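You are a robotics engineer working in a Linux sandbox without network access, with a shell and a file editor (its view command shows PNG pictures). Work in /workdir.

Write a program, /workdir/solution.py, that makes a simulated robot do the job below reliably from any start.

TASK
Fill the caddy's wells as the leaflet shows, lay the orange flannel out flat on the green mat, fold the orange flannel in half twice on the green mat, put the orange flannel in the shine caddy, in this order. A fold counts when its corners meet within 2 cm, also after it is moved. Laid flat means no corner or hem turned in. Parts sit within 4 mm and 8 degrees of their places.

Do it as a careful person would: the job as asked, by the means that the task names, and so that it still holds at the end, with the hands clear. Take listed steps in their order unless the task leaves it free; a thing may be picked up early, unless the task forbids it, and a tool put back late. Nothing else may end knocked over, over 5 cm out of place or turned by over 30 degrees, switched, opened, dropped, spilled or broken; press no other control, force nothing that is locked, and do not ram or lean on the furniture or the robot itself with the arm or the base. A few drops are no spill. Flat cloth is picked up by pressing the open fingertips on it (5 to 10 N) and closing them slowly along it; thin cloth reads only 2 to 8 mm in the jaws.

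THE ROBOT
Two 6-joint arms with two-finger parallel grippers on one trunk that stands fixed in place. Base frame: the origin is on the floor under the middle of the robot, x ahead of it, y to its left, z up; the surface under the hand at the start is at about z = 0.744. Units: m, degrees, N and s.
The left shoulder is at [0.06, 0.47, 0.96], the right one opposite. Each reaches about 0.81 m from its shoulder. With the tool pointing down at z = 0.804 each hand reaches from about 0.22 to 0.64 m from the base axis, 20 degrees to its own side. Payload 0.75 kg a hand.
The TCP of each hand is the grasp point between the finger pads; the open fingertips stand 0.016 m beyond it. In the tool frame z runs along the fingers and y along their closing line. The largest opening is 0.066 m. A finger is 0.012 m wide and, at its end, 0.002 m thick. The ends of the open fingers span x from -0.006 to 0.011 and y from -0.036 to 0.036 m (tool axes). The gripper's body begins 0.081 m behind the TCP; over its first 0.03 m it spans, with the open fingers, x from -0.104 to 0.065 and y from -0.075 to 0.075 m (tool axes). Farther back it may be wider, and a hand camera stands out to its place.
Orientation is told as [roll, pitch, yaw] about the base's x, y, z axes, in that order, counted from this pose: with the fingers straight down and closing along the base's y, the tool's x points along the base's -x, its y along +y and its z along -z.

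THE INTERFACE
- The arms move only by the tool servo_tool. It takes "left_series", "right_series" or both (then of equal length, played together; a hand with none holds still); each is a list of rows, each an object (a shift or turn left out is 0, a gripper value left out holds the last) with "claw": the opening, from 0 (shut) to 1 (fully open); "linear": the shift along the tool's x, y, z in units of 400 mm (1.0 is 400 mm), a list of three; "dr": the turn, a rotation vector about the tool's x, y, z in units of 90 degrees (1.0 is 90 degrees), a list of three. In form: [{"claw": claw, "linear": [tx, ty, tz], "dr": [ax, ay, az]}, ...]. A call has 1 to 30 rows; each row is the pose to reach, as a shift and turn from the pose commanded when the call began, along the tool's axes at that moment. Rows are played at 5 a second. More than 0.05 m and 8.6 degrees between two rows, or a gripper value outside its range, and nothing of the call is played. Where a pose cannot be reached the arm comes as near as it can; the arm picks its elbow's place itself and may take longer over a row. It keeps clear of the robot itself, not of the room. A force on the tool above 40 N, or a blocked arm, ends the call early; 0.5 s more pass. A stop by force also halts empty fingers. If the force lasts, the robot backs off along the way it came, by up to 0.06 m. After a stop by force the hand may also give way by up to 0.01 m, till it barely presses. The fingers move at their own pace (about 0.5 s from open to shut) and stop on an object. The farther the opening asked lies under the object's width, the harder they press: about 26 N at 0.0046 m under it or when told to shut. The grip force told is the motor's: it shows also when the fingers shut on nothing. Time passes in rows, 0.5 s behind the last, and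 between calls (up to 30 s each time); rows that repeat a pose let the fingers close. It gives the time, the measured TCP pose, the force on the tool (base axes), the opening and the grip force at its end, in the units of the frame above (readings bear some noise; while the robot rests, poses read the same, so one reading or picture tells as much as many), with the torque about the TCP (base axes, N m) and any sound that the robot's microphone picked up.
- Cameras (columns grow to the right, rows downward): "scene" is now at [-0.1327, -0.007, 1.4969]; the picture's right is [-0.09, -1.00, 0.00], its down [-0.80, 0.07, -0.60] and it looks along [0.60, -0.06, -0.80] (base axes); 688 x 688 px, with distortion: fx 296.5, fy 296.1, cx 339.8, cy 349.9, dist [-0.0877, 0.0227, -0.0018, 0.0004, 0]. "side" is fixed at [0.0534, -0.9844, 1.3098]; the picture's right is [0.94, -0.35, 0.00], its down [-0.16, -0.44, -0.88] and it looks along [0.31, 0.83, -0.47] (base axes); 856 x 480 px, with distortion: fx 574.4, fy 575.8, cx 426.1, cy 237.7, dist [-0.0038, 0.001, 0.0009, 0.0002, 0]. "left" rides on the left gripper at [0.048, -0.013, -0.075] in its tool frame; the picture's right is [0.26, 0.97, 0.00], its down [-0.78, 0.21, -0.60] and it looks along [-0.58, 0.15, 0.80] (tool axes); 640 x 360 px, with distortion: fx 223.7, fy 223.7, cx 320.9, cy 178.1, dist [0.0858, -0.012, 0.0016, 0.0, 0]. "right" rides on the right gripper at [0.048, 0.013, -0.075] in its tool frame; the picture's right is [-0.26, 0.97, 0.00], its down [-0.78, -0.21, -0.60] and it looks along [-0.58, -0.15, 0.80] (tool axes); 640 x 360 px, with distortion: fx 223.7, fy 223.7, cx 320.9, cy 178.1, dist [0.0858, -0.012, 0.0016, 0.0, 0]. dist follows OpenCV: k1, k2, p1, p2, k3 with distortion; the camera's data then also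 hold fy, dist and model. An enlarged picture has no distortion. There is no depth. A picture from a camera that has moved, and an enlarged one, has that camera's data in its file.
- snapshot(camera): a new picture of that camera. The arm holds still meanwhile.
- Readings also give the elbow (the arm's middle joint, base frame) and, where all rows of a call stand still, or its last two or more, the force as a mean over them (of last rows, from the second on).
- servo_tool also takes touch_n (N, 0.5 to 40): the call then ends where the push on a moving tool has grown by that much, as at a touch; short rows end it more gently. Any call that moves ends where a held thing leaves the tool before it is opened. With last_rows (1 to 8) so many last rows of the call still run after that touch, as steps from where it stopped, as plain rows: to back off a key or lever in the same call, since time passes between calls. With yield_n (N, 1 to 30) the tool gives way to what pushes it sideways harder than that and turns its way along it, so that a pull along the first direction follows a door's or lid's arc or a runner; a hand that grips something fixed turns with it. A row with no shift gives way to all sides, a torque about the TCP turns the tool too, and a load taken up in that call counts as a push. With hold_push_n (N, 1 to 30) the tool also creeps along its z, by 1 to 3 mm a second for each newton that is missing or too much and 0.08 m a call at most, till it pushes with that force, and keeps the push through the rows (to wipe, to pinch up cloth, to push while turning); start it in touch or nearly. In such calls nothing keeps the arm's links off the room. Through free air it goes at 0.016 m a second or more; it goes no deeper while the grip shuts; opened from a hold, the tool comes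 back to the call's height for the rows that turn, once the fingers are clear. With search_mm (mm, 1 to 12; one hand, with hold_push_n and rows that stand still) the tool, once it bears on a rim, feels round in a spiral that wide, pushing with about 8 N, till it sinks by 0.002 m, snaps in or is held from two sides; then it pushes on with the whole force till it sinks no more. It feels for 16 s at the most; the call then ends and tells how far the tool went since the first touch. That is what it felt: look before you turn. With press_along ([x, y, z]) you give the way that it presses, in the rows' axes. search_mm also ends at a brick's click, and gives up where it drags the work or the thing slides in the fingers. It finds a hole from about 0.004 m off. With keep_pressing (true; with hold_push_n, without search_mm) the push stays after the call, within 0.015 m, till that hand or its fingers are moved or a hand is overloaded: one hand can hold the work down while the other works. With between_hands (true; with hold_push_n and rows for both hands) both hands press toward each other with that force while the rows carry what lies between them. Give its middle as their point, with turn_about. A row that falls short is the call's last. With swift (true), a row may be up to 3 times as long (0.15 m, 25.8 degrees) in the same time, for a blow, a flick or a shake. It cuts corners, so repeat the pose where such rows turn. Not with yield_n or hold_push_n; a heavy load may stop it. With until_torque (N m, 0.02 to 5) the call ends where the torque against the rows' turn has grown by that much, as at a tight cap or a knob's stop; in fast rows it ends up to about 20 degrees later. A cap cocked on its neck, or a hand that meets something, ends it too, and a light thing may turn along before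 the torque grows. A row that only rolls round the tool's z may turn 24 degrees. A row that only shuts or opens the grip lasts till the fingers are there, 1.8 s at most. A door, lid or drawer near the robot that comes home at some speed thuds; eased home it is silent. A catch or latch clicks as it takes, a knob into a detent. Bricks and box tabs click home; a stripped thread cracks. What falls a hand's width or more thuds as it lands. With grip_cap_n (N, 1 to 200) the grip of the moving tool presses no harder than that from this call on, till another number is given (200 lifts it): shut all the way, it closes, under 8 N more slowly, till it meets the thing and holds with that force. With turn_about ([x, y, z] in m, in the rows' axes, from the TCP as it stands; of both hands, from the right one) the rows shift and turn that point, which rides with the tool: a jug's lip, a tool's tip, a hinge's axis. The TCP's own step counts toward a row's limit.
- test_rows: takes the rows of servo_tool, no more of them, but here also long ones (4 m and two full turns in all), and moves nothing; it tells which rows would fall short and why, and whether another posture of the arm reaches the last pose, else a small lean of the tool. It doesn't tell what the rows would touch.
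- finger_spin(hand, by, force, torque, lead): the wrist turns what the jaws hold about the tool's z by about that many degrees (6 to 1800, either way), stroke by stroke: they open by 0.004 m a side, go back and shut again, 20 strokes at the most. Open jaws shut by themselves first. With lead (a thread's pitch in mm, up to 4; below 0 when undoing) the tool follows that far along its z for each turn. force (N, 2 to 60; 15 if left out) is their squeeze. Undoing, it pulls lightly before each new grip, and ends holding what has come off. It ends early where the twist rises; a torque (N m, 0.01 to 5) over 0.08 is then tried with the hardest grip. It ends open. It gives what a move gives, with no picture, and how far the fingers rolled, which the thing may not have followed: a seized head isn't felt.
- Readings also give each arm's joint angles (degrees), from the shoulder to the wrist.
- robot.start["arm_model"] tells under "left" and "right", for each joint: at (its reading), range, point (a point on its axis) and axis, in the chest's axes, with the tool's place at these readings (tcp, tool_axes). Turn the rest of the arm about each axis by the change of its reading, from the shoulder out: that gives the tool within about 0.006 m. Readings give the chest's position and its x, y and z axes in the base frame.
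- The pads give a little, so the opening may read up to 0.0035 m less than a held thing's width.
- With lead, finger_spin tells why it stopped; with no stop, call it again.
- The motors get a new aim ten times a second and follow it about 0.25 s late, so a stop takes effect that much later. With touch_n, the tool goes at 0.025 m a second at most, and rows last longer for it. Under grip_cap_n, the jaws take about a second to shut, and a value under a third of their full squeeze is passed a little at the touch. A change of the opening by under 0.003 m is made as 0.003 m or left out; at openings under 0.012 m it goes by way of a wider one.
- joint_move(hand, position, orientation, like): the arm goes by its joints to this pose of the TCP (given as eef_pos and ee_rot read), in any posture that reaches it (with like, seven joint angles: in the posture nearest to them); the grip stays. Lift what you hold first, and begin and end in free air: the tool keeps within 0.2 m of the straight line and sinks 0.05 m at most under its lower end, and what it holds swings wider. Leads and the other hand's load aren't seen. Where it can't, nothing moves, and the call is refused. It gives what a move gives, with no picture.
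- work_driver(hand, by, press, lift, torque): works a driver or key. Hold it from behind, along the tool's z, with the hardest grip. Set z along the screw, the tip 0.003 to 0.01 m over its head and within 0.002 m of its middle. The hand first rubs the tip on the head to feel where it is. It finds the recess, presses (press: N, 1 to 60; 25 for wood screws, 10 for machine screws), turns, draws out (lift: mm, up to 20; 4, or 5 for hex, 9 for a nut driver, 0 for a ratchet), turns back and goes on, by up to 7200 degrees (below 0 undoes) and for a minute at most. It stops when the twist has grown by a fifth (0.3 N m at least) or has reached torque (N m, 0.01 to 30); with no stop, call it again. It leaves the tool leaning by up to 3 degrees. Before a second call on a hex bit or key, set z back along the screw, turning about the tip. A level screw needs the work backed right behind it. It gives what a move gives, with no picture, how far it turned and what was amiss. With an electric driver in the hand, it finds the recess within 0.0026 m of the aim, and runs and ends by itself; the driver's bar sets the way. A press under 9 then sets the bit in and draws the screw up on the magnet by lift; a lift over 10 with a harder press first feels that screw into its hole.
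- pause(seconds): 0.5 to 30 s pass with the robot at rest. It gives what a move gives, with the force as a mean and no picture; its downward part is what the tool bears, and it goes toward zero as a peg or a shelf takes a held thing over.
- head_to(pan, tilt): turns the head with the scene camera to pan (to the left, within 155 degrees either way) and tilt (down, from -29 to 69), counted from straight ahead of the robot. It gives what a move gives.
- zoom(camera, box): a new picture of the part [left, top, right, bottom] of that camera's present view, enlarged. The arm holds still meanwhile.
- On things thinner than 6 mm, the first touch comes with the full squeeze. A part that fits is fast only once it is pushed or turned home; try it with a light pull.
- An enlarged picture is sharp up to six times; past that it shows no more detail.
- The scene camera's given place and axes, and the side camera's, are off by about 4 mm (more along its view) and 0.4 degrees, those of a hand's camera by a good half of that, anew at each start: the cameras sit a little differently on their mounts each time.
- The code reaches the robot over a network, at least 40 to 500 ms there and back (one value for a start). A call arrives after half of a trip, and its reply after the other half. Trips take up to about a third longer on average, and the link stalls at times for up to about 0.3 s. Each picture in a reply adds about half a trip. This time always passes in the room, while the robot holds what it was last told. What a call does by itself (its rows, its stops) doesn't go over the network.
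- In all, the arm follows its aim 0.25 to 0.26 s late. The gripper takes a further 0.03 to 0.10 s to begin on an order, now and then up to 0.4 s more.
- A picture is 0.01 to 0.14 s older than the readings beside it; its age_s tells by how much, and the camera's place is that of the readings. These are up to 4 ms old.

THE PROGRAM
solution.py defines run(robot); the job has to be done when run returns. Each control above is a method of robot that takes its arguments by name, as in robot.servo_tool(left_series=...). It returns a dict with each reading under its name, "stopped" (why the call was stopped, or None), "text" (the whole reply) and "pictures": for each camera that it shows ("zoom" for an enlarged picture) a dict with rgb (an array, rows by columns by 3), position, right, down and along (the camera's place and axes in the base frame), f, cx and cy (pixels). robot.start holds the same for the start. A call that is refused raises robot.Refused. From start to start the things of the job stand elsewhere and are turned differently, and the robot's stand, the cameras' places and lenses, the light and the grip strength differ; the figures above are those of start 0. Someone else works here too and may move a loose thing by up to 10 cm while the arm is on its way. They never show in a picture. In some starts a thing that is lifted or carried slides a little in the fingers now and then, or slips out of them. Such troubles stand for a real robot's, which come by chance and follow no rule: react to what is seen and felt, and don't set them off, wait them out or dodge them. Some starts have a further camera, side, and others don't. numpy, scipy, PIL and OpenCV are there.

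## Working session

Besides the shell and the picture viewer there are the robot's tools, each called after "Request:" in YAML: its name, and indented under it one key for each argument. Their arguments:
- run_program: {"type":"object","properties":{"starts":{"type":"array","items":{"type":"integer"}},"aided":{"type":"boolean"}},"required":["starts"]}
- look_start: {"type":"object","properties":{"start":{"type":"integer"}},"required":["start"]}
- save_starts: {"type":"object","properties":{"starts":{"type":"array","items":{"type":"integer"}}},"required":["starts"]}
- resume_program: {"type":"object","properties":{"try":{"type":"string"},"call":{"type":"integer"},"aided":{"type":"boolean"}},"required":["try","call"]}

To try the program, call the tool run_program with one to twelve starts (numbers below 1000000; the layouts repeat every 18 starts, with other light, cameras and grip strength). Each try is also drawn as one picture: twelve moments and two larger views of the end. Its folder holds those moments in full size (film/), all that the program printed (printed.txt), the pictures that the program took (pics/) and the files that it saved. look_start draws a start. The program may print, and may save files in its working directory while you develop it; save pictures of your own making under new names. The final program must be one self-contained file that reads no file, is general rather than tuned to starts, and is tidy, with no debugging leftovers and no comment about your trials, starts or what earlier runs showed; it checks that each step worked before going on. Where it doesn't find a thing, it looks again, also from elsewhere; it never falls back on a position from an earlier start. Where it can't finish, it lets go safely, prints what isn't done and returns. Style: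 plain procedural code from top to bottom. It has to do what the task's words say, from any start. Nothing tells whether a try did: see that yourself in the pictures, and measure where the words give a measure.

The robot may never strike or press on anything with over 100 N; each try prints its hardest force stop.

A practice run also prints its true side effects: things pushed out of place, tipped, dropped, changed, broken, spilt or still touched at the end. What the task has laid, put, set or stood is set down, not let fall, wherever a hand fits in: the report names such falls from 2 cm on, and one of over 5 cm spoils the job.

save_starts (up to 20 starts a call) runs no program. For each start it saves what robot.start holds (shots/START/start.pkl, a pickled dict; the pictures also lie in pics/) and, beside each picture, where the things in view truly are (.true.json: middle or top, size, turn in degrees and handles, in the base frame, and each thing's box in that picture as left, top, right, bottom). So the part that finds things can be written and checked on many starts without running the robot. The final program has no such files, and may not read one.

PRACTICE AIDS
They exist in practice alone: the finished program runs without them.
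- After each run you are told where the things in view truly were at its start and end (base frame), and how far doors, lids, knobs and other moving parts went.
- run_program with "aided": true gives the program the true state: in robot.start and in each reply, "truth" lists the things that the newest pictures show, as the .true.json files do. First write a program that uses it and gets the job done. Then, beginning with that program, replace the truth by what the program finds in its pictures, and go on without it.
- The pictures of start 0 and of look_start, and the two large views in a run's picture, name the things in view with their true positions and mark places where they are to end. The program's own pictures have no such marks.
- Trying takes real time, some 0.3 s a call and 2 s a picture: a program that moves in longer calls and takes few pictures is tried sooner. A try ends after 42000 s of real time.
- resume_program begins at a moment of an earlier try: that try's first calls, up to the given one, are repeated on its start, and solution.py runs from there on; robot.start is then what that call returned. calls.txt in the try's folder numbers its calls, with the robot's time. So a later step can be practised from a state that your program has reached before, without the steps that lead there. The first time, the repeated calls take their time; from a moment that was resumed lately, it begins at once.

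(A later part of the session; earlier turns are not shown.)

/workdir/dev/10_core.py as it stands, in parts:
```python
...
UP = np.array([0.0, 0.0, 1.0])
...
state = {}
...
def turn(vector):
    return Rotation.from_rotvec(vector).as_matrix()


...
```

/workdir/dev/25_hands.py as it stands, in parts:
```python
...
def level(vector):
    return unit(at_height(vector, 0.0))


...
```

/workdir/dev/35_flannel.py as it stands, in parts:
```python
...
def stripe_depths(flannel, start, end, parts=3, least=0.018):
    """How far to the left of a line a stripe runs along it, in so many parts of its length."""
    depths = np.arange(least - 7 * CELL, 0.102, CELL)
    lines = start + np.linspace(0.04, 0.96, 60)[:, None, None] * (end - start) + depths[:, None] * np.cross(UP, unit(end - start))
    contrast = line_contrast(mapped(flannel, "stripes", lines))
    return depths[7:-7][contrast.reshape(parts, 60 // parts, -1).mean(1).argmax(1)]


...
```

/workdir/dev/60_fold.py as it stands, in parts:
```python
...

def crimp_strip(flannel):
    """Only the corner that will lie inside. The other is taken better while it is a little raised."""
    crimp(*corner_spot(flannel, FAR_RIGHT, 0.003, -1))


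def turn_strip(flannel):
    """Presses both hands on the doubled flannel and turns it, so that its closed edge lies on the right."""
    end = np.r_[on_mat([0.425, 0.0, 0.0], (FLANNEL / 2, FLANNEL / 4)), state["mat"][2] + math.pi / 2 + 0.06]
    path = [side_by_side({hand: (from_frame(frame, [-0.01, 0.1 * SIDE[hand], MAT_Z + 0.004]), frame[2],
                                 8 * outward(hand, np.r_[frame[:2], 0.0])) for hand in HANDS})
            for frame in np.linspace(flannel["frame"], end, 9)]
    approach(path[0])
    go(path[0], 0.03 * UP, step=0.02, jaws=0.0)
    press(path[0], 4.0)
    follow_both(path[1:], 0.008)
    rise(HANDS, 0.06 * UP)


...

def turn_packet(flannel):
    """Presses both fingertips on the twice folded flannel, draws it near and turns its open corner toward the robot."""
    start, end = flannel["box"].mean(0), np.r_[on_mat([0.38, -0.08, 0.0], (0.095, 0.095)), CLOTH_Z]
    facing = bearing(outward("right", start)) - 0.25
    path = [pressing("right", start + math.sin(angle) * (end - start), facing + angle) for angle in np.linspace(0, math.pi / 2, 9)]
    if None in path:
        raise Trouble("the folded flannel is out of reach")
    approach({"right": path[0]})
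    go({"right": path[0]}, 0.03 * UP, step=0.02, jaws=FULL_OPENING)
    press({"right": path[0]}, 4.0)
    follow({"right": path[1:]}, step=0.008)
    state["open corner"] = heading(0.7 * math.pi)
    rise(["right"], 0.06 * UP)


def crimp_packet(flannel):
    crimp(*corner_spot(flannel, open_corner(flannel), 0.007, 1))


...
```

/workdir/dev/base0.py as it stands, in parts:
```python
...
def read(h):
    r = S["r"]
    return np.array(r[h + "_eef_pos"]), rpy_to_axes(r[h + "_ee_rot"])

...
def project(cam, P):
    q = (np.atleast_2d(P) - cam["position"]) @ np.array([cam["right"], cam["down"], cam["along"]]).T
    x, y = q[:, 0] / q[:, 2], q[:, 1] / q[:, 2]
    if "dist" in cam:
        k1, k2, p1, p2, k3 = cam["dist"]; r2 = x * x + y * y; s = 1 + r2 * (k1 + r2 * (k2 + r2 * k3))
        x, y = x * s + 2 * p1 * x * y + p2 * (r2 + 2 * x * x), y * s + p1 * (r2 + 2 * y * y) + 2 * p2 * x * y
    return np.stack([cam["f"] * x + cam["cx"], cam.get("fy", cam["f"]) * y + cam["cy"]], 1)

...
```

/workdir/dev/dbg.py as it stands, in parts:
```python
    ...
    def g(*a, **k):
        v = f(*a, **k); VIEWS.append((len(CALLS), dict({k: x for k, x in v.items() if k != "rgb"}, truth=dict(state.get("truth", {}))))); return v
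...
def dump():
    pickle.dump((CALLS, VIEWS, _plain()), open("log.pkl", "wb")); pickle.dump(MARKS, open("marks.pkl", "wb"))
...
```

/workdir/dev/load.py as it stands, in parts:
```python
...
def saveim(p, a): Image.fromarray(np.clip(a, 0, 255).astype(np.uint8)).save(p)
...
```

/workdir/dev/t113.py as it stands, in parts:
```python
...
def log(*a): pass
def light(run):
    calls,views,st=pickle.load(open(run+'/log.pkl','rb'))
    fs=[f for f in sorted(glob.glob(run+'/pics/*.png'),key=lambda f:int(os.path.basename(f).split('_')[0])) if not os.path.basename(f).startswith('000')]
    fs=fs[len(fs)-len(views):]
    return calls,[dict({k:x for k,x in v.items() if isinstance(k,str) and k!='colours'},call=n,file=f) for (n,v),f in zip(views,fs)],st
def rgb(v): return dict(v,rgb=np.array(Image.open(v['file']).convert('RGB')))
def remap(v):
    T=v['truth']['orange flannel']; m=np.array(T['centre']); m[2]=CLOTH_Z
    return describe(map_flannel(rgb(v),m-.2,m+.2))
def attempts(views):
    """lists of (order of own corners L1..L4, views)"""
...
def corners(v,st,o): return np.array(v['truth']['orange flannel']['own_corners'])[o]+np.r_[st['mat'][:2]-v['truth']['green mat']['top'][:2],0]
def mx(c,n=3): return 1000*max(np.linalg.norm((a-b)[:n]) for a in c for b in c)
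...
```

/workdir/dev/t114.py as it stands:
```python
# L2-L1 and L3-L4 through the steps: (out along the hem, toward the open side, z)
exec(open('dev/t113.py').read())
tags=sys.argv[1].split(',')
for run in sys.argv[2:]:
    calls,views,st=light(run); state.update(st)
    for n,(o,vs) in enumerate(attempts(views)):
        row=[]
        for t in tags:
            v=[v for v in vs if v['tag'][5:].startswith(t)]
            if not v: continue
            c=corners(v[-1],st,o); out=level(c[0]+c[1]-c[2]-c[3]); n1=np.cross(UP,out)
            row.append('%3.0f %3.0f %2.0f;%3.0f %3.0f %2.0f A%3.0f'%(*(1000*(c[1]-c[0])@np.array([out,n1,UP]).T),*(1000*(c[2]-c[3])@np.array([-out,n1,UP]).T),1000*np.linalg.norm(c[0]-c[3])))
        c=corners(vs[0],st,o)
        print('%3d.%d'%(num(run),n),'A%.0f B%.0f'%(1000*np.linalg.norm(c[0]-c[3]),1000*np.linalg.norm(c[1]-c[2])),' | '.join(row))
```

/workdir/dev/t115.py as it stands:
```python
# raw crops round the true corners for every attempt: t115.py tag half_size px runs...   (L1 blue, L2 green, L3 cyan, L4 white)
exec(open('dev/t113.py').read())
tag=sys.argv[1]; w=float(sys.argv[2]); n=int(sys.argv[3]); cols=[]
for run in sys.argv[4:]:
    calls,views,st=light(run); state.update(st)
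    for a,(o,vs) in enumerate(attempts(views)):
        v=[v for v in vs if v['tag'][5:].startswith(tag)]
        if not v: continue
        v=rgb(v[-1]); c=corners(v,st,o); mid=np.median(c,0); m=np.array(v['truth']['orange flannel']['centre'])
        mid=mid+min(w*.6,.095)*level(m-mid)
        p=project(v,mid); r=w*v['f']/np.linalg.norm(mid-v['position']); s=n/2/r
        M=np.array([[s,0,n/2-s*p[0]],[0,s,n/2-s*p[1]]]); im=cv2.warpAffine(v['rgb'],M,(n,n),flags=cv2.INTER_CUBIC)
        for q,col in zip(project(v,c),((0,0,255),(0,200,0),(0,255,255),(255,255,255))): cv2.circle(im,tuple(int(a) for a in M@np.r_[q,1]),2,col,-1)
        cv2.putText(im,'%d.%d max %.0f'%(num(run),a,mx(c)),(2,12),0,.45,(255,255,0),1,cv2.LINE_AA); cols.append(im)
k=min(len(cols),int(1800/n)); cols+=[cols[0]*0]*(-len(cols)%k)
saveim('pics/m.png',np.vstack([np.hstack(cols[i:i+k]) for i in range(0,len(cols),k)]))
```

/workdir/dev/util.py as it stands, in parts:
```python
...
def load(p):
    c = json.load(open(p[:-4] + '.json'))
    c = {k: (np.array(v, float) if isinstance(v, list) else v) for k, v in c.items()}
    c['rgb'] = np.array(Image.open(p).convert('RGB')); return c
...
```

View /workdir/pics/m.png

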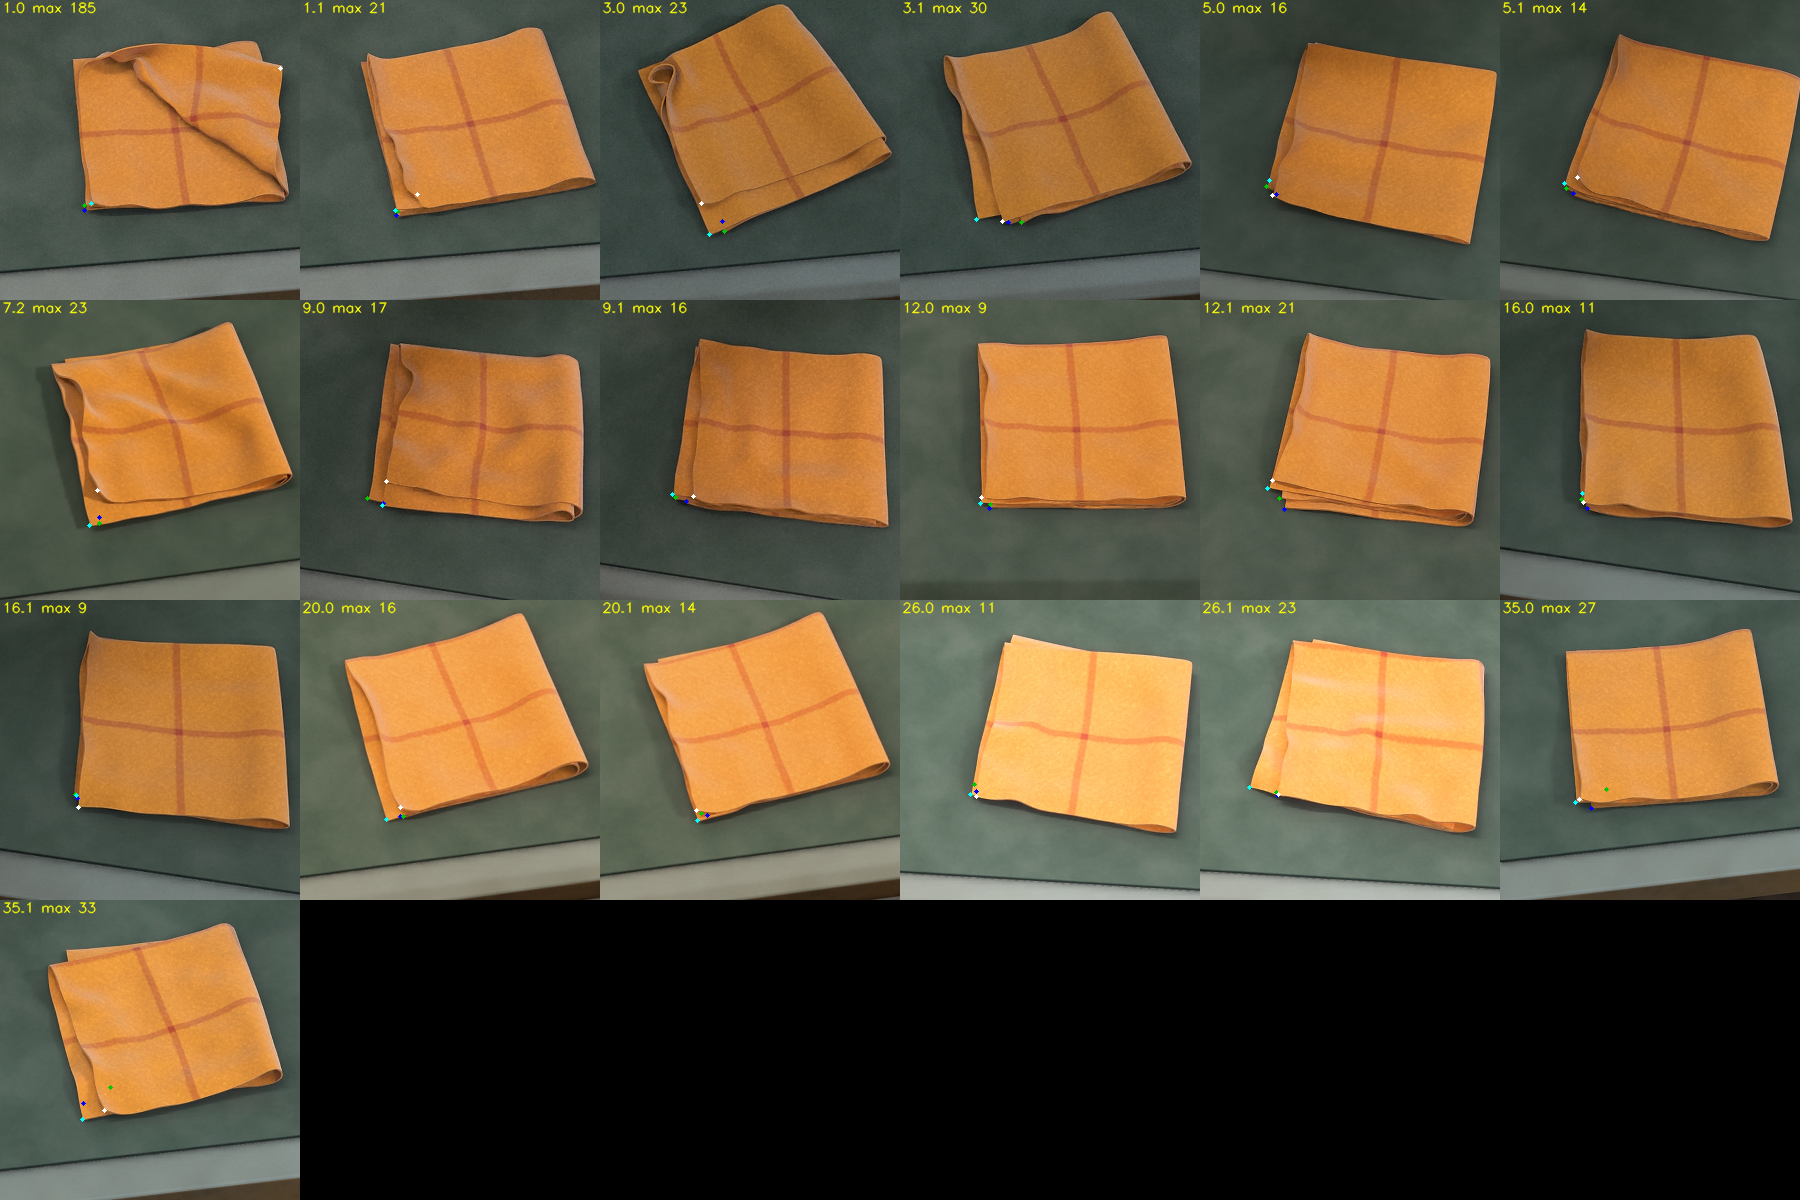

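```bash
cd /workdir
for r in 111_start3 112_start3; do python3 - <<EOF
import pickle
c,v,s=pickle.load(open('runs/$r/log.pkl','rb')); print([x.get('tag') for k,x in v if x.get('tag')])
EOF
done; ls -d runs/11[0-2]_* | wc -l; ls runs/110_start3/pics | wc -l; cat dev/35_flannel.py
```

```text
['look round0', 'look round1', 'look free', 'look free', 'look round2']
['look round0', 'look round1', 'look free', 'look free', 'look round2', 'look round smooth', 'look round smooth', 'look round smooth', 'look round smooth', 'look taut', 's first left', 's first right', 'look laid', 'look first_fold', 'look stroked fold', 'look ironed fold', 'look drawn fold', 'look taut', 'look lifted', 's laid', 's laid', 'look laid', 'look second_fold', 'look stroked fold', 'look turned fold', 'look crimped fold', 'look stow']
36
160


# ---------------------------------------------------------------- seeing the flannel

FLANNEL = 0.27  # the length of its sides
FIRST_STRIPE = 0.064  # how far from each hem a red stripe runs
STRIPE_STEP = 0.075
SPREAD = 0.016  # a hem that shows less amiss than this has nothing turned in
CLOTH_Z = 0.745
CELL = 0.001
FAR_LEFT, FAR_RIGHT = 0, 3  # among the corners of its box


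def tints_at(view, points):
    """The warmth, redness and glow seen at points. The flannel's warmth is over 1 where it faces the camera, less on folds."""
    colours = sample(log_colours(view, 0.6), project(view, points))
    red, green, blue = np.moveaxis(np.where(colours > 0, colours - state["bench"], 0), -1, 0)
    redness = red - green - 0.39 * (red - blue)
    red = np.where(colours[..., 0] > math.log(256), np.maximum(red, green + 0.7 * (green - blue)), red)  # overexposed
    return red - blue, redness, 1.8 * red - blue


def stripes_in(warmth, redness, mask):
    """How much redder than the rest of the flannel each place is, without the sheen of its slopes."""
    return redness - np.median(redness[mask]) - 0.25 * np.maximum(np.median(warmth[mask]) - warmth, 0)


def map_flannel(view, low, high, cell=CELL):
    """Maps of the flannel from above, or None."""
    grid = level_grid(low, high, cell, CLOTH_Z)
    warmth, redness, glow = tints_at(view, grid)
    over_caddy = np.all(np.abs(to_frame(state["caddy"], grid)[..., :2] - [0.008, -0.008]) < CADDY_HALF + 0.012 + cell, -1)
    cores = patches(opened(glow > 1.0, 3), 0.0004 / cell ** 2)
    near = cv2.distanceTransform(np.uint8(~np.any(cores, 0)), cv2.DIST_L2, 3) * cell < 0.012 if cores else False
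    found = patches(near & np.where(over_caddy, glow > 1.0, warmth > 0.4), 0.008 / cell ** 2)
    if not found:
        return None
    mask = max(found, key=lambda patch: np.maximum(glow[patch] - 1.1, 0).sum())
    return {"grid": grid, "warmth": warmth, "stripes": stripes_in(warmth, redness, mask), "mask": filled(mask)}


def outline_of(flannel):
    """The outline as evenly spaced points, anticlockwise from above."""
    rows = max(cv2.findContours(flannel["mask"].astype(np.uint8), cv2.RETR_EXTERNAL, cv2.CHAIN_APPROX_NONE)[0], key=len)
    points = gaussian_filter1d(flannel["grid"][rows[:, 0, 1], rows[:, 0, 0]], 0.8, axis=0, mode="wrap")
    if cv2.contourArea(points[:, :2].astype(np.float32), True) < 0:
        points = points[::-1]
    points = np.r_[points, points[:1]]
    run = np.r_[0, np.cumsum(np.linalg.norm(np.diff(points, axis=0), axis=1))]
    return np.stack([np.interp(np.arange(0, run[-1], CELL), run, points[:, k]) for k in range(3)], -1)


def mapped(flannel, name, points):
    """Values of one of the flannel's maps at points."""
    cells = (np.asarray(points) - flannel["grid"][0, 0])[..., 1::-1] / CELL
    return sample(flannel[name].astype(np.float32), cells)


def line_contrast(redness):
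    """How far each value stands out over those seven cells to both sides of it, in rows that are cut short by as much."""
    redness = gaussian_filter1d(redness, 1.0, axis=1)
    return np.clip(redness[:, 7:-7] - np.maximum(redness[:, :-14], redness[:, 14:]), -0.02, 0.15)


def stripe_depths(flannel, start, end, parts=3, least=0.018):
    """How far to the left of a line a stripe runs along it, in so many parts of its length."""
    depths = np.arange(least - 7 * CELL, 0.102, CELL)
    lines = start + np.linspace(0.04, 0.96, 60)[:, None, None] * (end - start) + depths[:, None] * np.cross(UP, unit(end - start))
    contrast = line_contrast(mapped(flannel, "stripes", lines))
    return depths[7:-7][contrast.reshape(parts, 60 // parts, -1).mean(1).argmax(1)]


def dent_depths(flannel, start, end):
    """How far to the left of a line the flannel begins, at a hundred places along it."""
    depths = np.arange(-0.02, 0.08, CELL)
    lines = np.linspace(start, end, 100)[:, None] + depths[:, None] * np.cross(UP, unit(end - start))
    return depths[((mapped(flannel, "mask", lines) > 0.5) | (depths == depths[-1])).argmax(1)]


def courses(outline, blur):
    """The bearing of the outline at each of its points, smoothed over so many of them."""
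    tangents = gaussian_filter1d(outline, blur, axis=0, order=1, mode="wrap")
    return np.arctan2(tangents[:, 1], tangents[:, 0])


def stripe_contrast(flannel, starts, bearings, reaches):
    """How clearly a stripe runs along each ray from starts, up to 1."""
    ways = np.stack([np.cos(bearings), np.sin(bearings), 0 * bearings], -1)[..., None, None, :]
    points = starts[..., None, None, :] + reaches[:, None, None] * ways + np.c_[[-0.007, 0.0, 0.007]] * np.cross(UP, ways)
    redness = np.where(mapped(flannel, "mask", points) > 0.99, mapped(flannel, "stripes", points), np.nan)
    return np.nan_to_num(np.clip(redness[..., 1] - redness[..., ::2].max(-1), -0.05, 0.2)).mean(-1) / 0.2


def hem_signs(flannel):
    """For each point of the outline: how clearly a stripe meets it squarely, and how much it looks like a thin edge."""
    outline, course = flannel["outline"], courses(flannel["outline"], 12)
    slants = np.radians(np.arange(-60, 61, 7.5))
    contrast = stripe_contrast(flannel, outline[:, None], course[:, None] + math.pi / 2 + slants, np.arange(0.004, 0.032, 0.002))
    best = contrast.max(1)
    crossing = (best == maximum_filter1d(best, 31, mode="wrap")) * np.clip(3 * best - 0.5, 0, 1) * np.exp(
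        -(slants[contrast.argmax(1)] / 0.6) ** 4)
    inward = np.stack([-np.sin(course), np.cos(course), 0 * course], -1)
    beside = stripe_contrast(flannel, outline[:, None] + np.c_[np.arange(0.052, 0.071, 0.002)] * inward[:, None],
                             np.repeat(course[:, None], 10, 1), np.arange(-0.012, 0.013, 0.003)).max(1)
    return crossing, np.clip(2 * beside, 0, 1), mapped(flannel, "warmth", outline + 0.003 * inward) - np.percentile(flannel["warmth"][flannel["mask"]], 60)


def find_hems(flannel):
    """Stretches of the outline, running anticlockwise, each with a score that tells how much it looks like a hem.

    Three stripes cross a hem squarely, and a fourth runs beside it."""
    outline, fine = flannel["outline"], courses(flannel["outline"], 4)
    bends = np.abs(wrapped(np.roll(fine, -10) - np.roll(fine, 10)))
    kinks = (bends > 0.85) & (bends == maximum_filter1d(bends, 15, mode="wrap"))
    crossing, beside, rim = hem_signs(flannel)
    runs = []
    for middle in {*np.flatnonzero(crossing > 0.1), *range(0, len(outline), 40)}:
        halves, stripes = [], 0.6 * crossing[middle]
        for way in (-1, 1):
            half = (middle + way * np.arange(170)) % len(outline)
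            stripe = 55 + np.argmax(crossing[half[55:100]])
            crossed = crossing[half[stripe]] * (np.abs(wrapped(fine[half[:stripe - 8]] - fine[middle])).max() < 1.2)
            first, last = (stripe + 10, stripe + 60) if crossed > 0.1 else (0, 135)
            halves.append(half[:first + np.argmax(np.r_[kinks[half[first:last]], True]) + 1])
            stripes += crossed
        run = np.r_[halves[0][:0:-1], halves[1]]
        chord = outline[run[-1]] - outline[run[0]]
        length = np.linalg.norm(chord)
        if length > 0.13:
            runs.append(((0.3 + stripes) * (1 + beside[run].mean()) * math.exp(2 * min(np.median(rim[run]), -0.1))
                         * length ** 3 / (CELL * len(run)) ** 2 * (1 - 0.25 * unit(chord)[1]), run))
    hems = []
    for score, run in sorted(runs, key=lambda run: -run[0]):
        if not any(run[len(run) // 2] in hem for _, hem in hems):
            hems.append((score, run))
    return [(score, outline[hem]) for score, hem in hems]


def near_hem(flannel, yaw):
    """The left and right corner of the edge that faces the robot, and by how much it differs from a spread hem."""
    outline = outline_of(flannel)
    depth = outline @ heading(yaw)
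    edge = outline[(depth < depth.min() + 0.06) & (np.abs(wrapped(courses(outline, 4) - yaw + math.pi / 2)) < 0.9)]
    dx, dy, x, y = cv2.fitLine(edge[:, :2].astype(np.float32) / CELL, cv2.DIST_HUBER, 0, 0.01, 0.01).ravel()
    frame = (x * CELL, y * CELL, yaw + wrapped(math.atan2(dy, dx) + math.pi / 2 - yaw, math.pi))
    local = to_frame(frame, flannel["grid"][flannel["mask"]])
    ends = np.percentile(local[local[:, 0] < 0.04, 1], (99.8, 0.2))
    left, right = from_frame(frame, [[0.0, end, CLOTH_Z] for end in ends])
    gaps = np.linalg.norm(outline - np.array([left, right])[:, None], axis=2).min(1)
    state["why"] = np.round(1000 * np.array([*gaps, np.abs(dent_depths(flannel, left, right)[6:-6]).max(), *(stripe_depths(flannel, left, right) - FIRST_STRIPE), ends[0] - ends[1]]))
    return left, right, max(*gaps, np.abs(dent_depths(flannel, left, right)[6:-6]).max(), 0.7 * abs(ends[0] - ends[1] - FLANNEL),
                            np.abs(stripe_depths(flannel, left, right) - FIRST_STRIPE).max())


def fit_box(outline):
    """The corners where the four straight sides of an outline meet: far left, near left, near right, far right."""
    yaw = wrapped(math.radians(cv2.minAreaRect(outline[:, :2].astype(np.float32))[2]), math.pi / 2)
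    local = to_frame((0, 0, yaw), outline)
    low, high = local.min(0), local.max(0)
    sides = []
    for axis, bound in ((0, high), (1, high), (0, low), (1, low)):
        share = (local[:, 1 - axis] - low[1 - axis]) / (high - low)[1 - axis]
        side = outline[(np.abs(local[:, axis] - bound[axis]) < 0.4 * (high - low)[axis]) & (np.abs(share - 0.5) < 0.36)]
        if len(side) < 10:
            return from_frame((0, 0, yaw), [[high[0], high[1], CLOTH_Z], [low[0], high[1], CLOTH_Z],
                                            [low[0], low[1], CLOTH_Z], [high[0], low[1], CLOTH_Z]])
        dx, dy, x, y = cv2.fitLine(side[:, :2].astype(np.float32) / CELL, cv2.DIST_HUBER, 0, 0.01, 0.01).ravel()
        sides.append(np.cross([x * CELL, y * CELL, 1.0], [dx, dy, 0.0]))
    meets = np.cross(sides, np.roll(sides, -1, 0))
    return np.c_[meets[:, :2] / meets[:, 2:], [CLOTH_Z] * 4]


def middle_line(flannel, bearings):
    """The middle one of the three stripes that run across one of these bearings, and how clearly they show."""
    points = flannel["grid"][flannel["mask"]][::3] - flannel["middle"]
    redness = np.clip(flannel["stripes"][flannel["mask"]][::3], -0.03, 0.15)
    found = []
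    for angle in bearings:
        bins = np.clip(np.round(points @ heading(angle) / CELL).astype(int) + 150, 0, 300)
        profile = gaussian_filter1d(np.bincount(bins, redness, 301), 1.5) - gaussian_filter1d(np.bincount(bins, redness, 301), 8)
        comb = sum(profile[150 + step - 37:150 + step + 38] for step in round(STRIPE_STEP / CELL) * np.array([-1, 0, 1]))
        found.append((comb.max() / redness.size / redness.std(), angle, (comb.argmax() - 37) * CELL + flannel["middle"] @ heading(angle)))
    clearness, angle, offset = max(found)
    return np.r_[heading(angle)[:2], -offset], clearness


def fit_square(flannel):
    """Where the stripes say that the corners of a nearly open flannel belong, in the order of its box; and how clearly."""
    lines, clearness = zip(*(middle_line(flannel, flannel["frame"][2] + np.radians(about + np.arange(-20, 20, 0.5))) for about in (0, 90)))
    meets = np.array([np.cross(lines[0] - [0, 0, ahead * FLANNEL / 2], lines[1] - [0, 0, left * FLANNEL / 2])
                      for ahead, left in ((1, 1), (-1, 1), (-1, -1), (1, -1))])
    return np.c_[meets[:, :2] / meets[:, 2:], [CLOTH_Z] * 4], min(clearness)


def flaws_of(flannel):
    """The places just inside the hems that lie bare, worst first: each with how far the flannel is from it, and which way."""
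    square = flannel["square"]
    inward = np.array([level(square.mean(0) - corner) for corner in square])
    places = np.linspace(square + 0.012 * inward, np.roll(square + 0.012 * inward, -1, 0), 4, endpoint=False)
    places[0] = square + 0.008 * inward
    flaws = []
    for place in places.reshape(-1, 3):
        offsets = place - flannel["outline"]
        distances = np.linalg.norm(offsets, axis=1)
        if mapped(flannel, "mask", place) < 0.5:
            beyond = place + 0.01 * level(offsets[distances.argmin()] + 0.001 * level(place - square.mean(0))) - flannel["outline"]
            reaches = np.linalg.norm(beyond, axis=1)
            flaws.append((distances.min(), place, level(beyond[reaches < reaches.min() + 0.004].mean(0))))
    return sorted(flaws, key=lambda flaw: -flaw[0])


def frame_of(corners):
    return np.r_[corners.mean(0)[:2], bearing(corners[0] + corners[3] - corners[1] - corners[2])]


def describe(flannel):
    flannel["outline"] = outline_of(flannel)
    flannel["middle"] = flannel["grid"][flannel["mask"]].mean(0)
    flannel["area"] = flannel["mask"].sum() * CELL ** 2
    flannel["box"] = box = fit_box(flannel["outline"])
    flannel["sides"] = np.linalg.norm(box - np.roll(box, 1, 0), axis=1)
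    flannel["gaps"] = np.linalg.norm(flannel["outline"] - box[:, None], axis=2).min(1)
    flannel["dents"] = np.array([dent_depths(flannel, box[k], box[(k + 1) % 4]) for k in range(4)])
    flannel["tucks"] = FIRST_STRIPE - np.array([stripe_depths(flannel, box[k], box[(k + 1) % 4]) for k in range(4)])
    flannel["frame"] = frame_of(box)
    flannel["square"], flannel["clearness"] = fit_square(flannel)
    return flannel


def look_at_flannel():
    """Finds the flannel in a wide view and maps it from an enlarged one. The hands must be out of the way."""
    for attempt in range(3):
        view = scene_view()
        state["bench"] = bench_seen(view)
        rough = map_flannel(view, BENCH_LOW, BENCH_HIGH, 0.003)
        if rough is not None:
            points = rough["grid"][rough["mask"]]
            low, high = points.min(0) - 0.025, points.max(0) + 0.025
            flannel = map_flannel(scene_zoom(corners_of(np.r_[(low + high)[:2] / 2, 0], (high - low) / 2, CLOTH_Z)),
                                  low, high)
            if flannel is not None:
                return describe(flannel)
    raise Trouble("the flannel was not found")
```

```bash
cd /workdir && cat > dev/t116.py <<'EOF'
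# collects packets and strips with truth -> dev/packets.pkl
exec(open('dev/t113.py').read())
OLD={'look ironed fold':'crimp_strip','look drawn fold':'turn_strip','look turned fold':'turn_packet','look crimped fold':'crimp_packet'}
data=[]
for run in sorted(glob.glob('runs/1[1-9][0-9]_start*')):
    if int(run[5:8]) in range(113,119) or not os.path.exists(run+'/log.pkl'): continue
    calls,views,st=light(run)
    for a,(o,vs) in enumerate(attempts(views)):
        for v in vs:
            tag=OLD.get(v['tag'],v['tag'][5:] if v['tag'].startswith('look') else v['tag'])
            data.append(dict(run=run[5:].replace('_start','/'),attempt=a,tag=tag,view=v,c=corners(v,st,o),st={k:st[k] for k in ('mat','caddy','bench','lens')}))
pickle.dump(data,open('dev/packets.pkl','wb'))
from collections import Counter
print(Counter(e['tag'] for e in data))
EOF
python3 dev/t116.py; cat > dev/t117.py <<'EOF'
exec(open('dev/t113.py').read())
data=pickle.load(open('dev/packets.pkl','rb'))
last={}
for e in data:
    if e['tag'] in ('crimp_packet','stow'): last[e['run'],e['attempt'],e['tag']]=e
rows=[]
for e in last.values():
    state.update(e['st']); v=e['view']; c=e['c']
    if mx(c)>45: continue
    m=np.array(v['truth']['orange flannel']['centre'])+np.r_[e['st']['mat'][:2]-v['truth']['green mat']['top'][:2],0]
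    d=level(c.mean(0)-m); n2=turn(-UP*math.pi/4)@d; n1=np.cross(UP,n2)
    p=c+(c-v['position'])*((c[:,2]-c[0,2])/(v['position'][2]-c[:,2]))[:,None]
    q=1000*p@np.array([n2,n1]).T
    vis=[k for k in range(4) if not any(np.all(q[k]<q[j]+1) for j in range(k+1,4))]
    seen=max(np.linalg.norm(q[i]-q[j]) for i in vis for j in vis)
    top=max(np.linalg.norm(q[3]-q[j]) for j in vis)
    w=max(((np.linalg.norm(c[i]-c[j]),i,j) for i in range(4) for j in range(i)))
    rows.append((mx(c),mx(c,2),seen,top,e['run'],e['attempt'],e['tag'][:4],'L%d-L%d'%(w[1]+1,w[2]+1),np.round(1000*(c[w[1]]-c[w[2]])@np.array([n2,n1,UP]).T).astype(int)))
rows.sort(key=lambda r:r[0])
print('good:',' '.join('%.0f/%.0f'%(r[0],r[2]) for r in rows if r[0]<19.5))
for r in rows:
    if r[0]>=19.5: print('%.0f xy %.0f seen %.0f top %.0f'%r[:4],*r[4:])
EOF
python3 dev/t117.py
```

```text
Counter({'laid': 102, 'taut': 98, 's laid': 75, 'round smooth': 49, 'first_fold': 49, 'lifted': 49, 'second_fold': 49, 'crimp_packet': 49, 'crimp_strip': 48, 'turn_strip': 48, 'turn_packet': 47, 'stow': 40, 'stroked fold': 34, 'stroke_strip': 20, 'stroke_packet': 19, 's first left': 12, 's first right': 12, 'patted': 11, 's ridge right': 9, 'crimp1': 5, 'crimp-1': 5, 's ridge left': 1})
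good: 6/8 7/7 9/10 9/9 10/3 10/11 11/5 11/6 11/4 12/5 13/17 13/11 13/10 13/10 13/9 14/6 14/14 14/7 14/12 14/19 14/19 15/19 15/0 15/11 15/12 15/12 16/15 16/14 16/11 16/12 16/7 16/14 16/14 17/20 17/19 17/15 17/6 17/21 17/11 17/7 17/22 18/15 18/12 18/17 18/9 18/16 18/17 19/19
20 xy 16 seen 18 top 18 112/31 0 stow L4-L1 [-11   1  17]
21 xy 17 seen 16 top 10 112/14 0 crim L4-L1 [-7 15 13]
21 xy 20 seen 24 top 24 119/12 1 crim L4-L1 [ 11 -16   8]
21 xy 15 seen 9 top 9 112/14 0 stow L4-L1 [-8 12 16]
21 xy 21 seen 23 top 23 119/1 1 crim L4-L1 [-17 -12   3]
22 xy 16 seen 27 top 27 110/9 0 stow L4-L1 [ -4 -16  14]
22 xy 16 seen 19 top 19 112/31 0 crim L4-L2 [-16   0  15]
23 xy 20 seen 17 top 17 112/20 0 crim L4-L1 [-12  16  10]
23 xy 20 seen 19 top 19 110/24 0 stow L4-L1 [-20   3  11]
23 xy 22 seen 20 top 20 110/26 0 stow L4-L2 [-20  10   4]
23 xy 21 seen 25 top 25 119/3 0 crim L4-L2 [  7 -19  10]
23 xy 20 seen 18 top 18 112/35 0 stow L4-L1 [-14  14  11]
23 xy 20 seen 27 top 27 119/7 2 crim L4-L3 [ -9 -17  12]
23 xy 21 seen 20 top 20 119/26 1 crim L4-L3 [-20   7   9]
24 xy 21 seen 20 top 20 110/20 0 stow L4-L1 [-19   7  12]
24 xy 24 seen 26 top 26 119/1 1 stow L4-L1 [-18 -16   3]
24 xy 24 seen 24 top 17 119/3 1 stow L3-L2 [ 19 -15  -1]
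25 xy 21 seen 12 top 12 110/20 0 crim L4-L1 [-18  11  12]
25 xy 24 seen 19 top 13 119/26 1 stow L3-L1 [ 17 -17  -6]
25 xy 22 seen 11 top 11 110/24 0 crim L4-L1 [-20  10  12]
25 xy 23 seen 23 top 23 110/14 0 stow L4-L1 [-23  -4  10]
25 xy 22 seen 12 top 12 110/14 0 crim L4-L1 [-20   9  13]
26 xy 16 seen 31 top 31 119/7 2 stow L4-L1 [-8 -8 24]
27 xy 27 seen 28 top 28 111/31 0 crim L3-L1 [ 21 -16   0]
27 xy 25 seen 12 top 11 119/35 0 crim L4-L2 [19 14 13]
30 xy 29 seen 16 top 16 119/35 1 stow L3-L2 [20 21  7]
30 xy 30 seen 30 top 17 119/3 1 crim L3-L2 [ 27 -14  -4]
32 xy 32 seen 34 top 32 111/31 0 stow L3-L1 [ 23 -22   3]
33 xy 33 seen 16 top 16 119/35 1 crim L3-L2 [24 22  1]
35 xy 27 seen 33 top 33 110/7 0 stow L4-L1 [-26   0  23]
36 xy 36 seen 31 top 31 110/26 0 crim L4-L1 [-31  18   5]
37 xy 34 seen 23 top 23 110/35 0 crim L4-L1 [-33  10  14]
38 xy 30 seen 16 top 16 110/7 0 crim L4-L1 [-29   8  22]
39 xy 36 seen 36 top 36 110/35 0 stow L4-L1 [-36  -1  14]
```

```bash
cd /workdir && cat > dev/t118.py <<'EOF'
# last left-hand view at "laid" of each attempt, true corners marked
exec(open('dev/t113.py').read())
data=pickle.load(open('dev/packets.pkl','rb'))
last={}
for e in data:
    if e['tag']==sys.argv[1] and e['run'].startswith(sys.argv[2]): last[e['run'],e['attempt']]=e
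cols=[]
for e in list(last.values())[:int(sys.argv[3])]:
    v=rgb(e['view']); im=v['rgb'].copy()
    for q,col in zip(project(v,e['c']),((0,0,255),(0,200,0),(0,255,255),(255,255,255))): cv2.circle(im,(int(q[0]),int(q[1])),3,col,-1)
    cv2.putText(im,'%s.%d'%(e['run'],e['attempt']),(2,14),0,.55,(255,255,0),1,cv2.LINE_AA); cols.append(cv2.resize(im,(448,252),interpolation=cv2.INTER_AREA))
k=4; cols+=[cols[0]*0]*(-len(cols)%k)
saveim('pics/m.png',np.vstack([np.hstack(cols[i:i+k]) for i in range(0,len(cols),k)]))
EOF
python3 dev/t118.py "s laid" 119 20
```

```text
(no output)
```

View /workdir/pics/m.png

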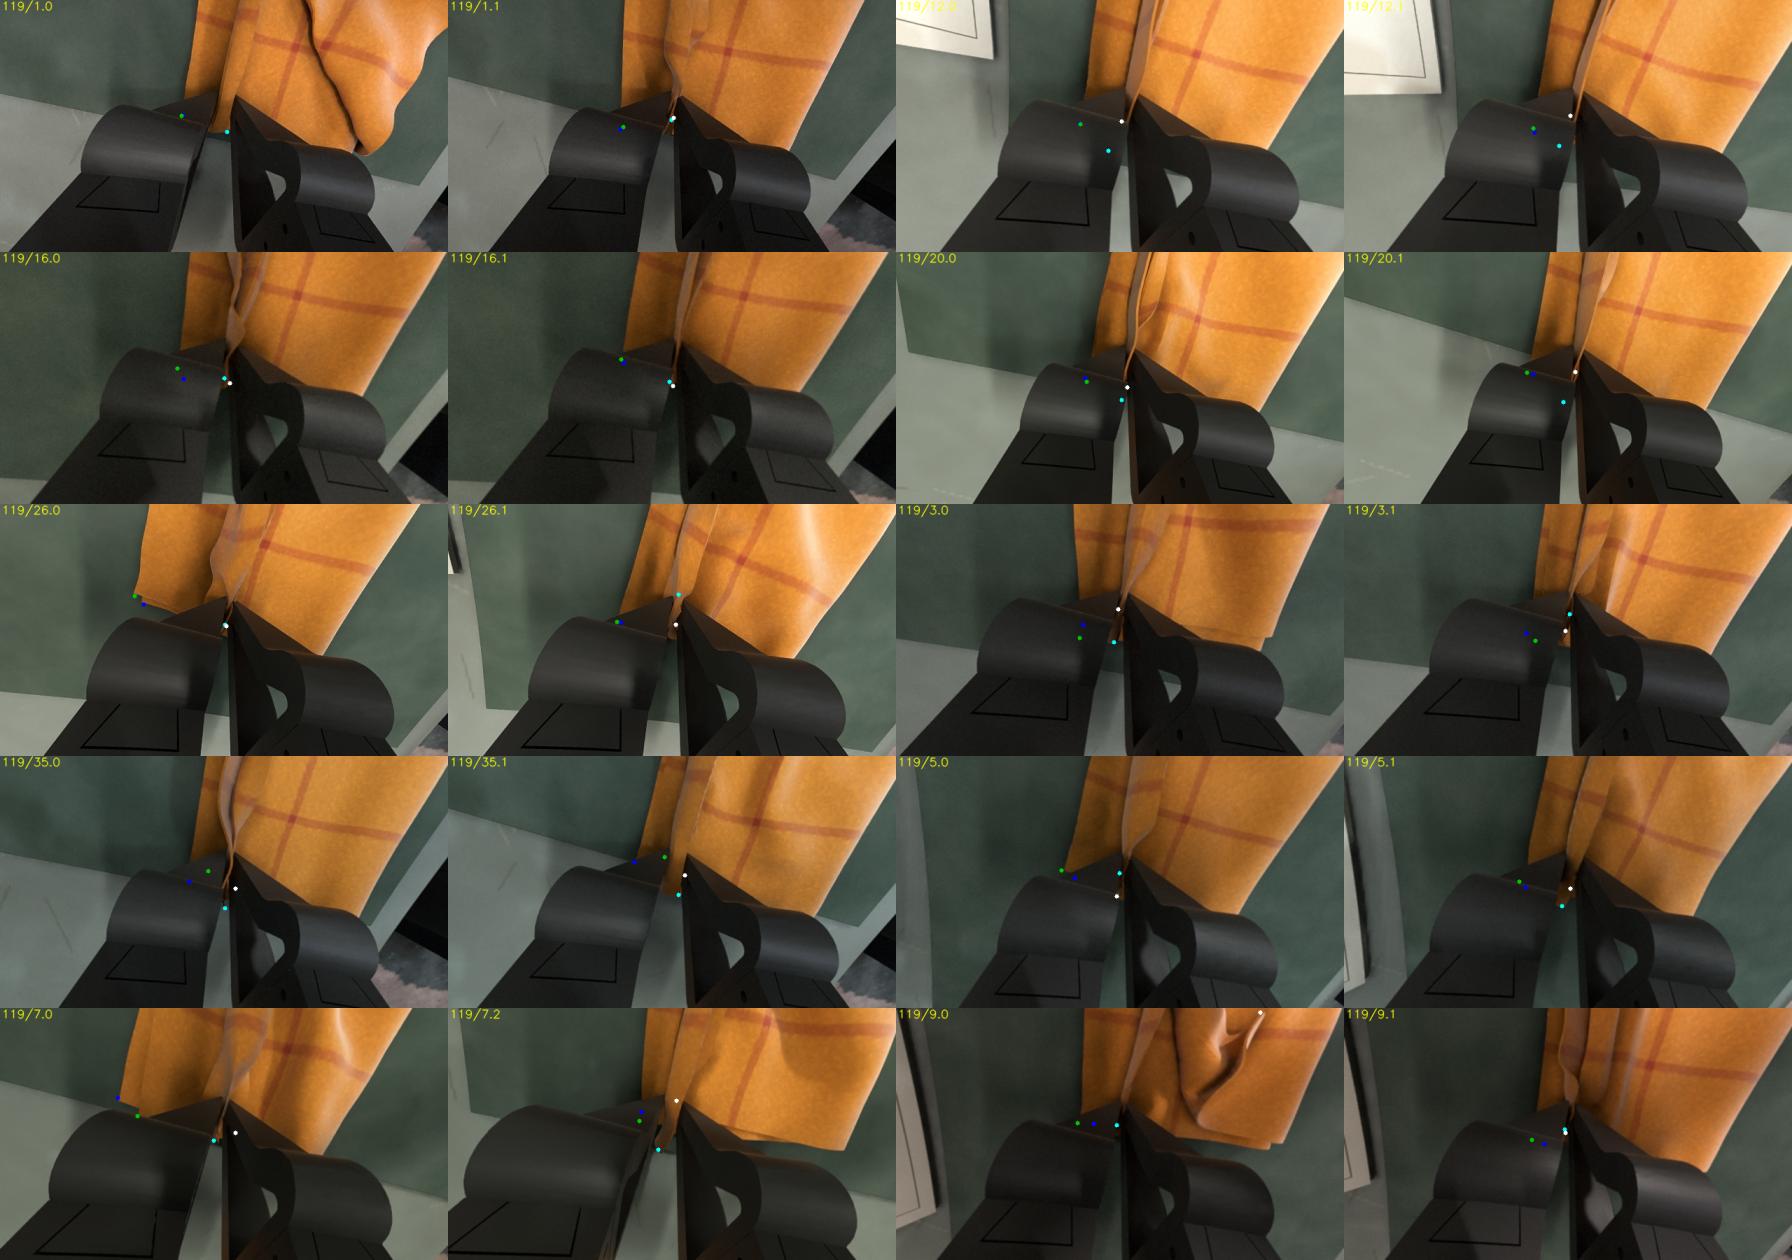

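```bash
cd /workdir && cat > dev/t119.py <<'EOF'
exec(open('dev/t113.py').read())
data=pickle.load(open('dev/packets.pkl','rb'))
A={}
for e in data: A.setdefault((e['run'],e['attempt']),{})[e['tag']]=e
out=[]
for key,d in A.items():
    if key[0][:3]<sys.argv[1] or 'crimp_packet' not in d or 'turn_strip' not in d: continue
    e=d['turn_strip']; state.update(e['st']); c=e['c']; o=level(c[0]+c[1]-c[2]-c[3]); n1=np.cross(UP,o)
    f=remap(e['view']); b=f['box']
    sd=stripe_depths(f,b[0],b[1],3,.042)
    a=1000*(c[1]-c[0])@np.array([o,n1,UP]).T; bb=1000*(c[2]-c[3])@np.array([-o,n1,UP]).T
    e=d['crimp_packet']; c=e['c']; g=remap(e['view']); k=np.linalg.norm(g['box']-np.median(c,0),axis=1).argmin()
    n2=level(g['box'][k]-g['box'][(k+1)%4]); R=np.array([n2,np.cross(UP,n2),UP]).T
    r=1000*(c-c[0])@R
    out.append((mx(c),key,f['sides'][0]*1000,f['sides'][2]*1000,sd*1000,a,bb,r))
out.sort(key=lambda x:x[0])
F=lambda v:' '.join('%3.0f'%x for x in v)
for m,key,w0,w2,sd,a,bb,r in out: print('%3.0f %-8s w %s sd %s |%s |%s ||%s |%s |%s'%(m,'%s.%d'%key,F([w0,w2]),F(sd),F(a),F(bb),F(r[1]),F(r[2]),F(r[3])))
X=np.array([np.r_[x[7][1:].ravel()] for x in out if x[0]<45]); print('mean',F(X.mean(0)),'std',F(X.std(0)))
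EOF
python3 dev/t119.py 111
```

```text
  7 112/5.0  w 138 138 sd  69  70  68 | -5  -1   2 | -5   3  -2 || -2  -1   1 |  2   1   3 | -3   6   3
  9 119/12.0 w 136 139 sd  67  68  65 | -5   2   5 | -1  -1   9 || -1  -2   2 |  6  -2   4 |  5  -5   6
  9 119/16.1 w 134 138 sd  62  65  68 |  1  -1   0 | -7 -15  10 ||  2  -2   1 |  1  -1   2 | -1   7   1
 11 119/16.0 w 134 140 sd  67  71  72 |  2  -6   0 | -1  -3  -2 ||  4  -6   0 |  3 -10   1 |  3  -1   4
 11 119/26.0 w 139 133 sd  68  70  69 |  2  -6   5 | -7  -7   1 ||  3  -4   3 |  3   6   4 | -1   7   5
 12 112/24.0 w 138 137 sd  67  69  67 |  3  -6   3 | -4  -4   3 ||  5  -4   1 | 11   3   3 |  6   4   7
 13 112/1.0  w 138 139 sd  67  68  67 | -2  -1   7 |  0   0   2 || -1   0   4 | -6   2  10 | -7   2  11
 14 112/9.0  w 140 133 sd  66  65  62 | -1  -3   8 | -5  11  -4 || -1   0   2 |  4   7  10 | -2   6  12
 14 119/5.1  w 136 137 sd  68  67  65 |  3  -4   7 | -5   2  16 ||  5  -1   3 |  7  -3   6 | -1  -6  12
 14 119/20.1 w 139 137 sd  67  68  66 |  5  -4   9 | -5   4   6 ||  4  -1   2 |  7   3   3 |  7   1  12
 15 112/3.0  w 138 139 sd  66  67  67 | -3   1  10 |  1  -3  10 || -1   1   2 |  8   6   6 | -3   7  13
 16 112/7.0  w 136 138 sd  60  62  63 |  0  -3  12 |-11  -4   6 ||  2  -0   2 | 15  -1   5 |  3  -1  13
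 16 119/9.1  w 137 137 sd  66  67  66 | 11  -3   2 |-12 -13  17 ||  8  -2   0 | 10  -4   0 | -4  -1   7
 16 119/5.0  w 134 138 sd  65  69  71 |  8  -2  -1 |-16 -17  -7 ||  8  -4   0 |  7  -5   7 |  1   7   9
 16 112/22.0 w 137 137 sd  65  67  66 |  3   1   6 | -9  -6  16 ||  2   2   1 |  4   4   4 | -2   8  14
 16 111/14.0 w 138 138 sd  66  67  67 | -3   7  -1 | -0  11  -2 ||  1   4   2 |  3  13   4 |-11  12   5
 16 119/20.0 w 139 139 sd  67  68  66 | -2  -3   9 |  5  -1   2 || -2   1   2 | 10  -0   0 |  0   0  13
 17 119/9.0  w 142 131 sd  67  65  61 |  9   3   1 |-13   3  17 || 11  -1   4 |  0   3   2 | -1 -12   9
 17 111/7.0  w 137 140 sd  68  69  70 | -5  -3   5 |  6  -4  11 || -8   2   2 |  9   5   1 | -5   2   5
 17 111/35.0 w 141 133 sd  66  67  62 |  3   1  10 | -8  11   0 ||  2   2   2 |  3  13  11 | -1   9  12
 17 111/26.0 w 138 134 sd  67  68  66 |  4  -4   3 | -5  -4   4 ||  4  -5   2 |  6   4   1 | -2  11   0
 18 112/12.0 w 137 138 sd  66  68  64 |  8  -2   2 |-12   5  11 ||  7  -2   0 | 14  -1   1 | 14  -5   9
 18 112/35.0 w 139 132 sd  65  65  61 | -5   9   1 | -1  12   3 || -2   8   0 |  6  13  12 |-10   9  11
 21 112/14.0 w 136 139 sd  66  67  67 | -2  -3  20 | -2  -5  15 || -1   2   5 | -3  16   2 | -6  15  13
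 21 119/12.1 w 139 137 sd  70  69  65 | -6  -4   7 | -3  -5  21 ||  4  -5   5 | 13 -12   4 | 10 -17   8
 21 119/1.1  w 136 139 sd  62  63  62 | -4  -4   6 |  2   6   6 || -1  -1   3 | -0  -2   3 |-17 -12   3
 22 112/31.0 w 136 140 sd  65  68  67 |  7   1  10 | -9  10  -1 ||  4   2   2 | -3  11   5 |-12   3  17
 23 112/20.0 w 139 138 sd  68  68  66 | -2   2   2 | -0   2   2 || -2   3   1 |  6  10   3 |-11  17  10
 23 119/3.0  w 137 141 sd  65  67  66 |  1   8   8 | -4  11  14 ||  3   8   2 | 13   6   3 | 10 -12  12
 23 119/7.2  w 139 135 sd  66  65  62 |  0   8   6 | -7  12  17 ||  1   6   2 |  8   8   7 | -2  -9  19
 23 119/26.1 w 137 134 sd  67  66  64 |  2  -2   8 |  1  -1  11 ||  1  -1   2 | 20  -2  -1 | -1   4   8
 27 111/31.0 w 136 132 sd  66  67  65 |  7  -9   3 | -6  -7  11 ||  6  -5   1 | 21 -17   0 | 16 -19   5
 27 119/35.0 w 137 136 sd  66  68  65 |-12 -13   1 | -7  -2   3 ||-11 -14   1 | 10  -2   6 |  7   1  14
 30 119/3.1  w 137 139 sd  61  63  64 | -2  -0   1 | -0  -7   5 || -7   4   2 | 19 -10  -2 |  4  -2   1
 33 119/35.1 w 134 138 sd  64  70  69 |-23  -9   2 |  4  -2  11 ||-21  -7   1 |  4  14   2 |-11  17  12
185 119/1.0  w 137 141 sd  66  68  67 |  3   3  10 | -3  13   1 ||  0  -1   5 | -5   1  10 |-147 -112   5
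mean   1  -1   2   7   2   4  -1   2   9 std   6   4   1   6   8   3   7   9   5
```

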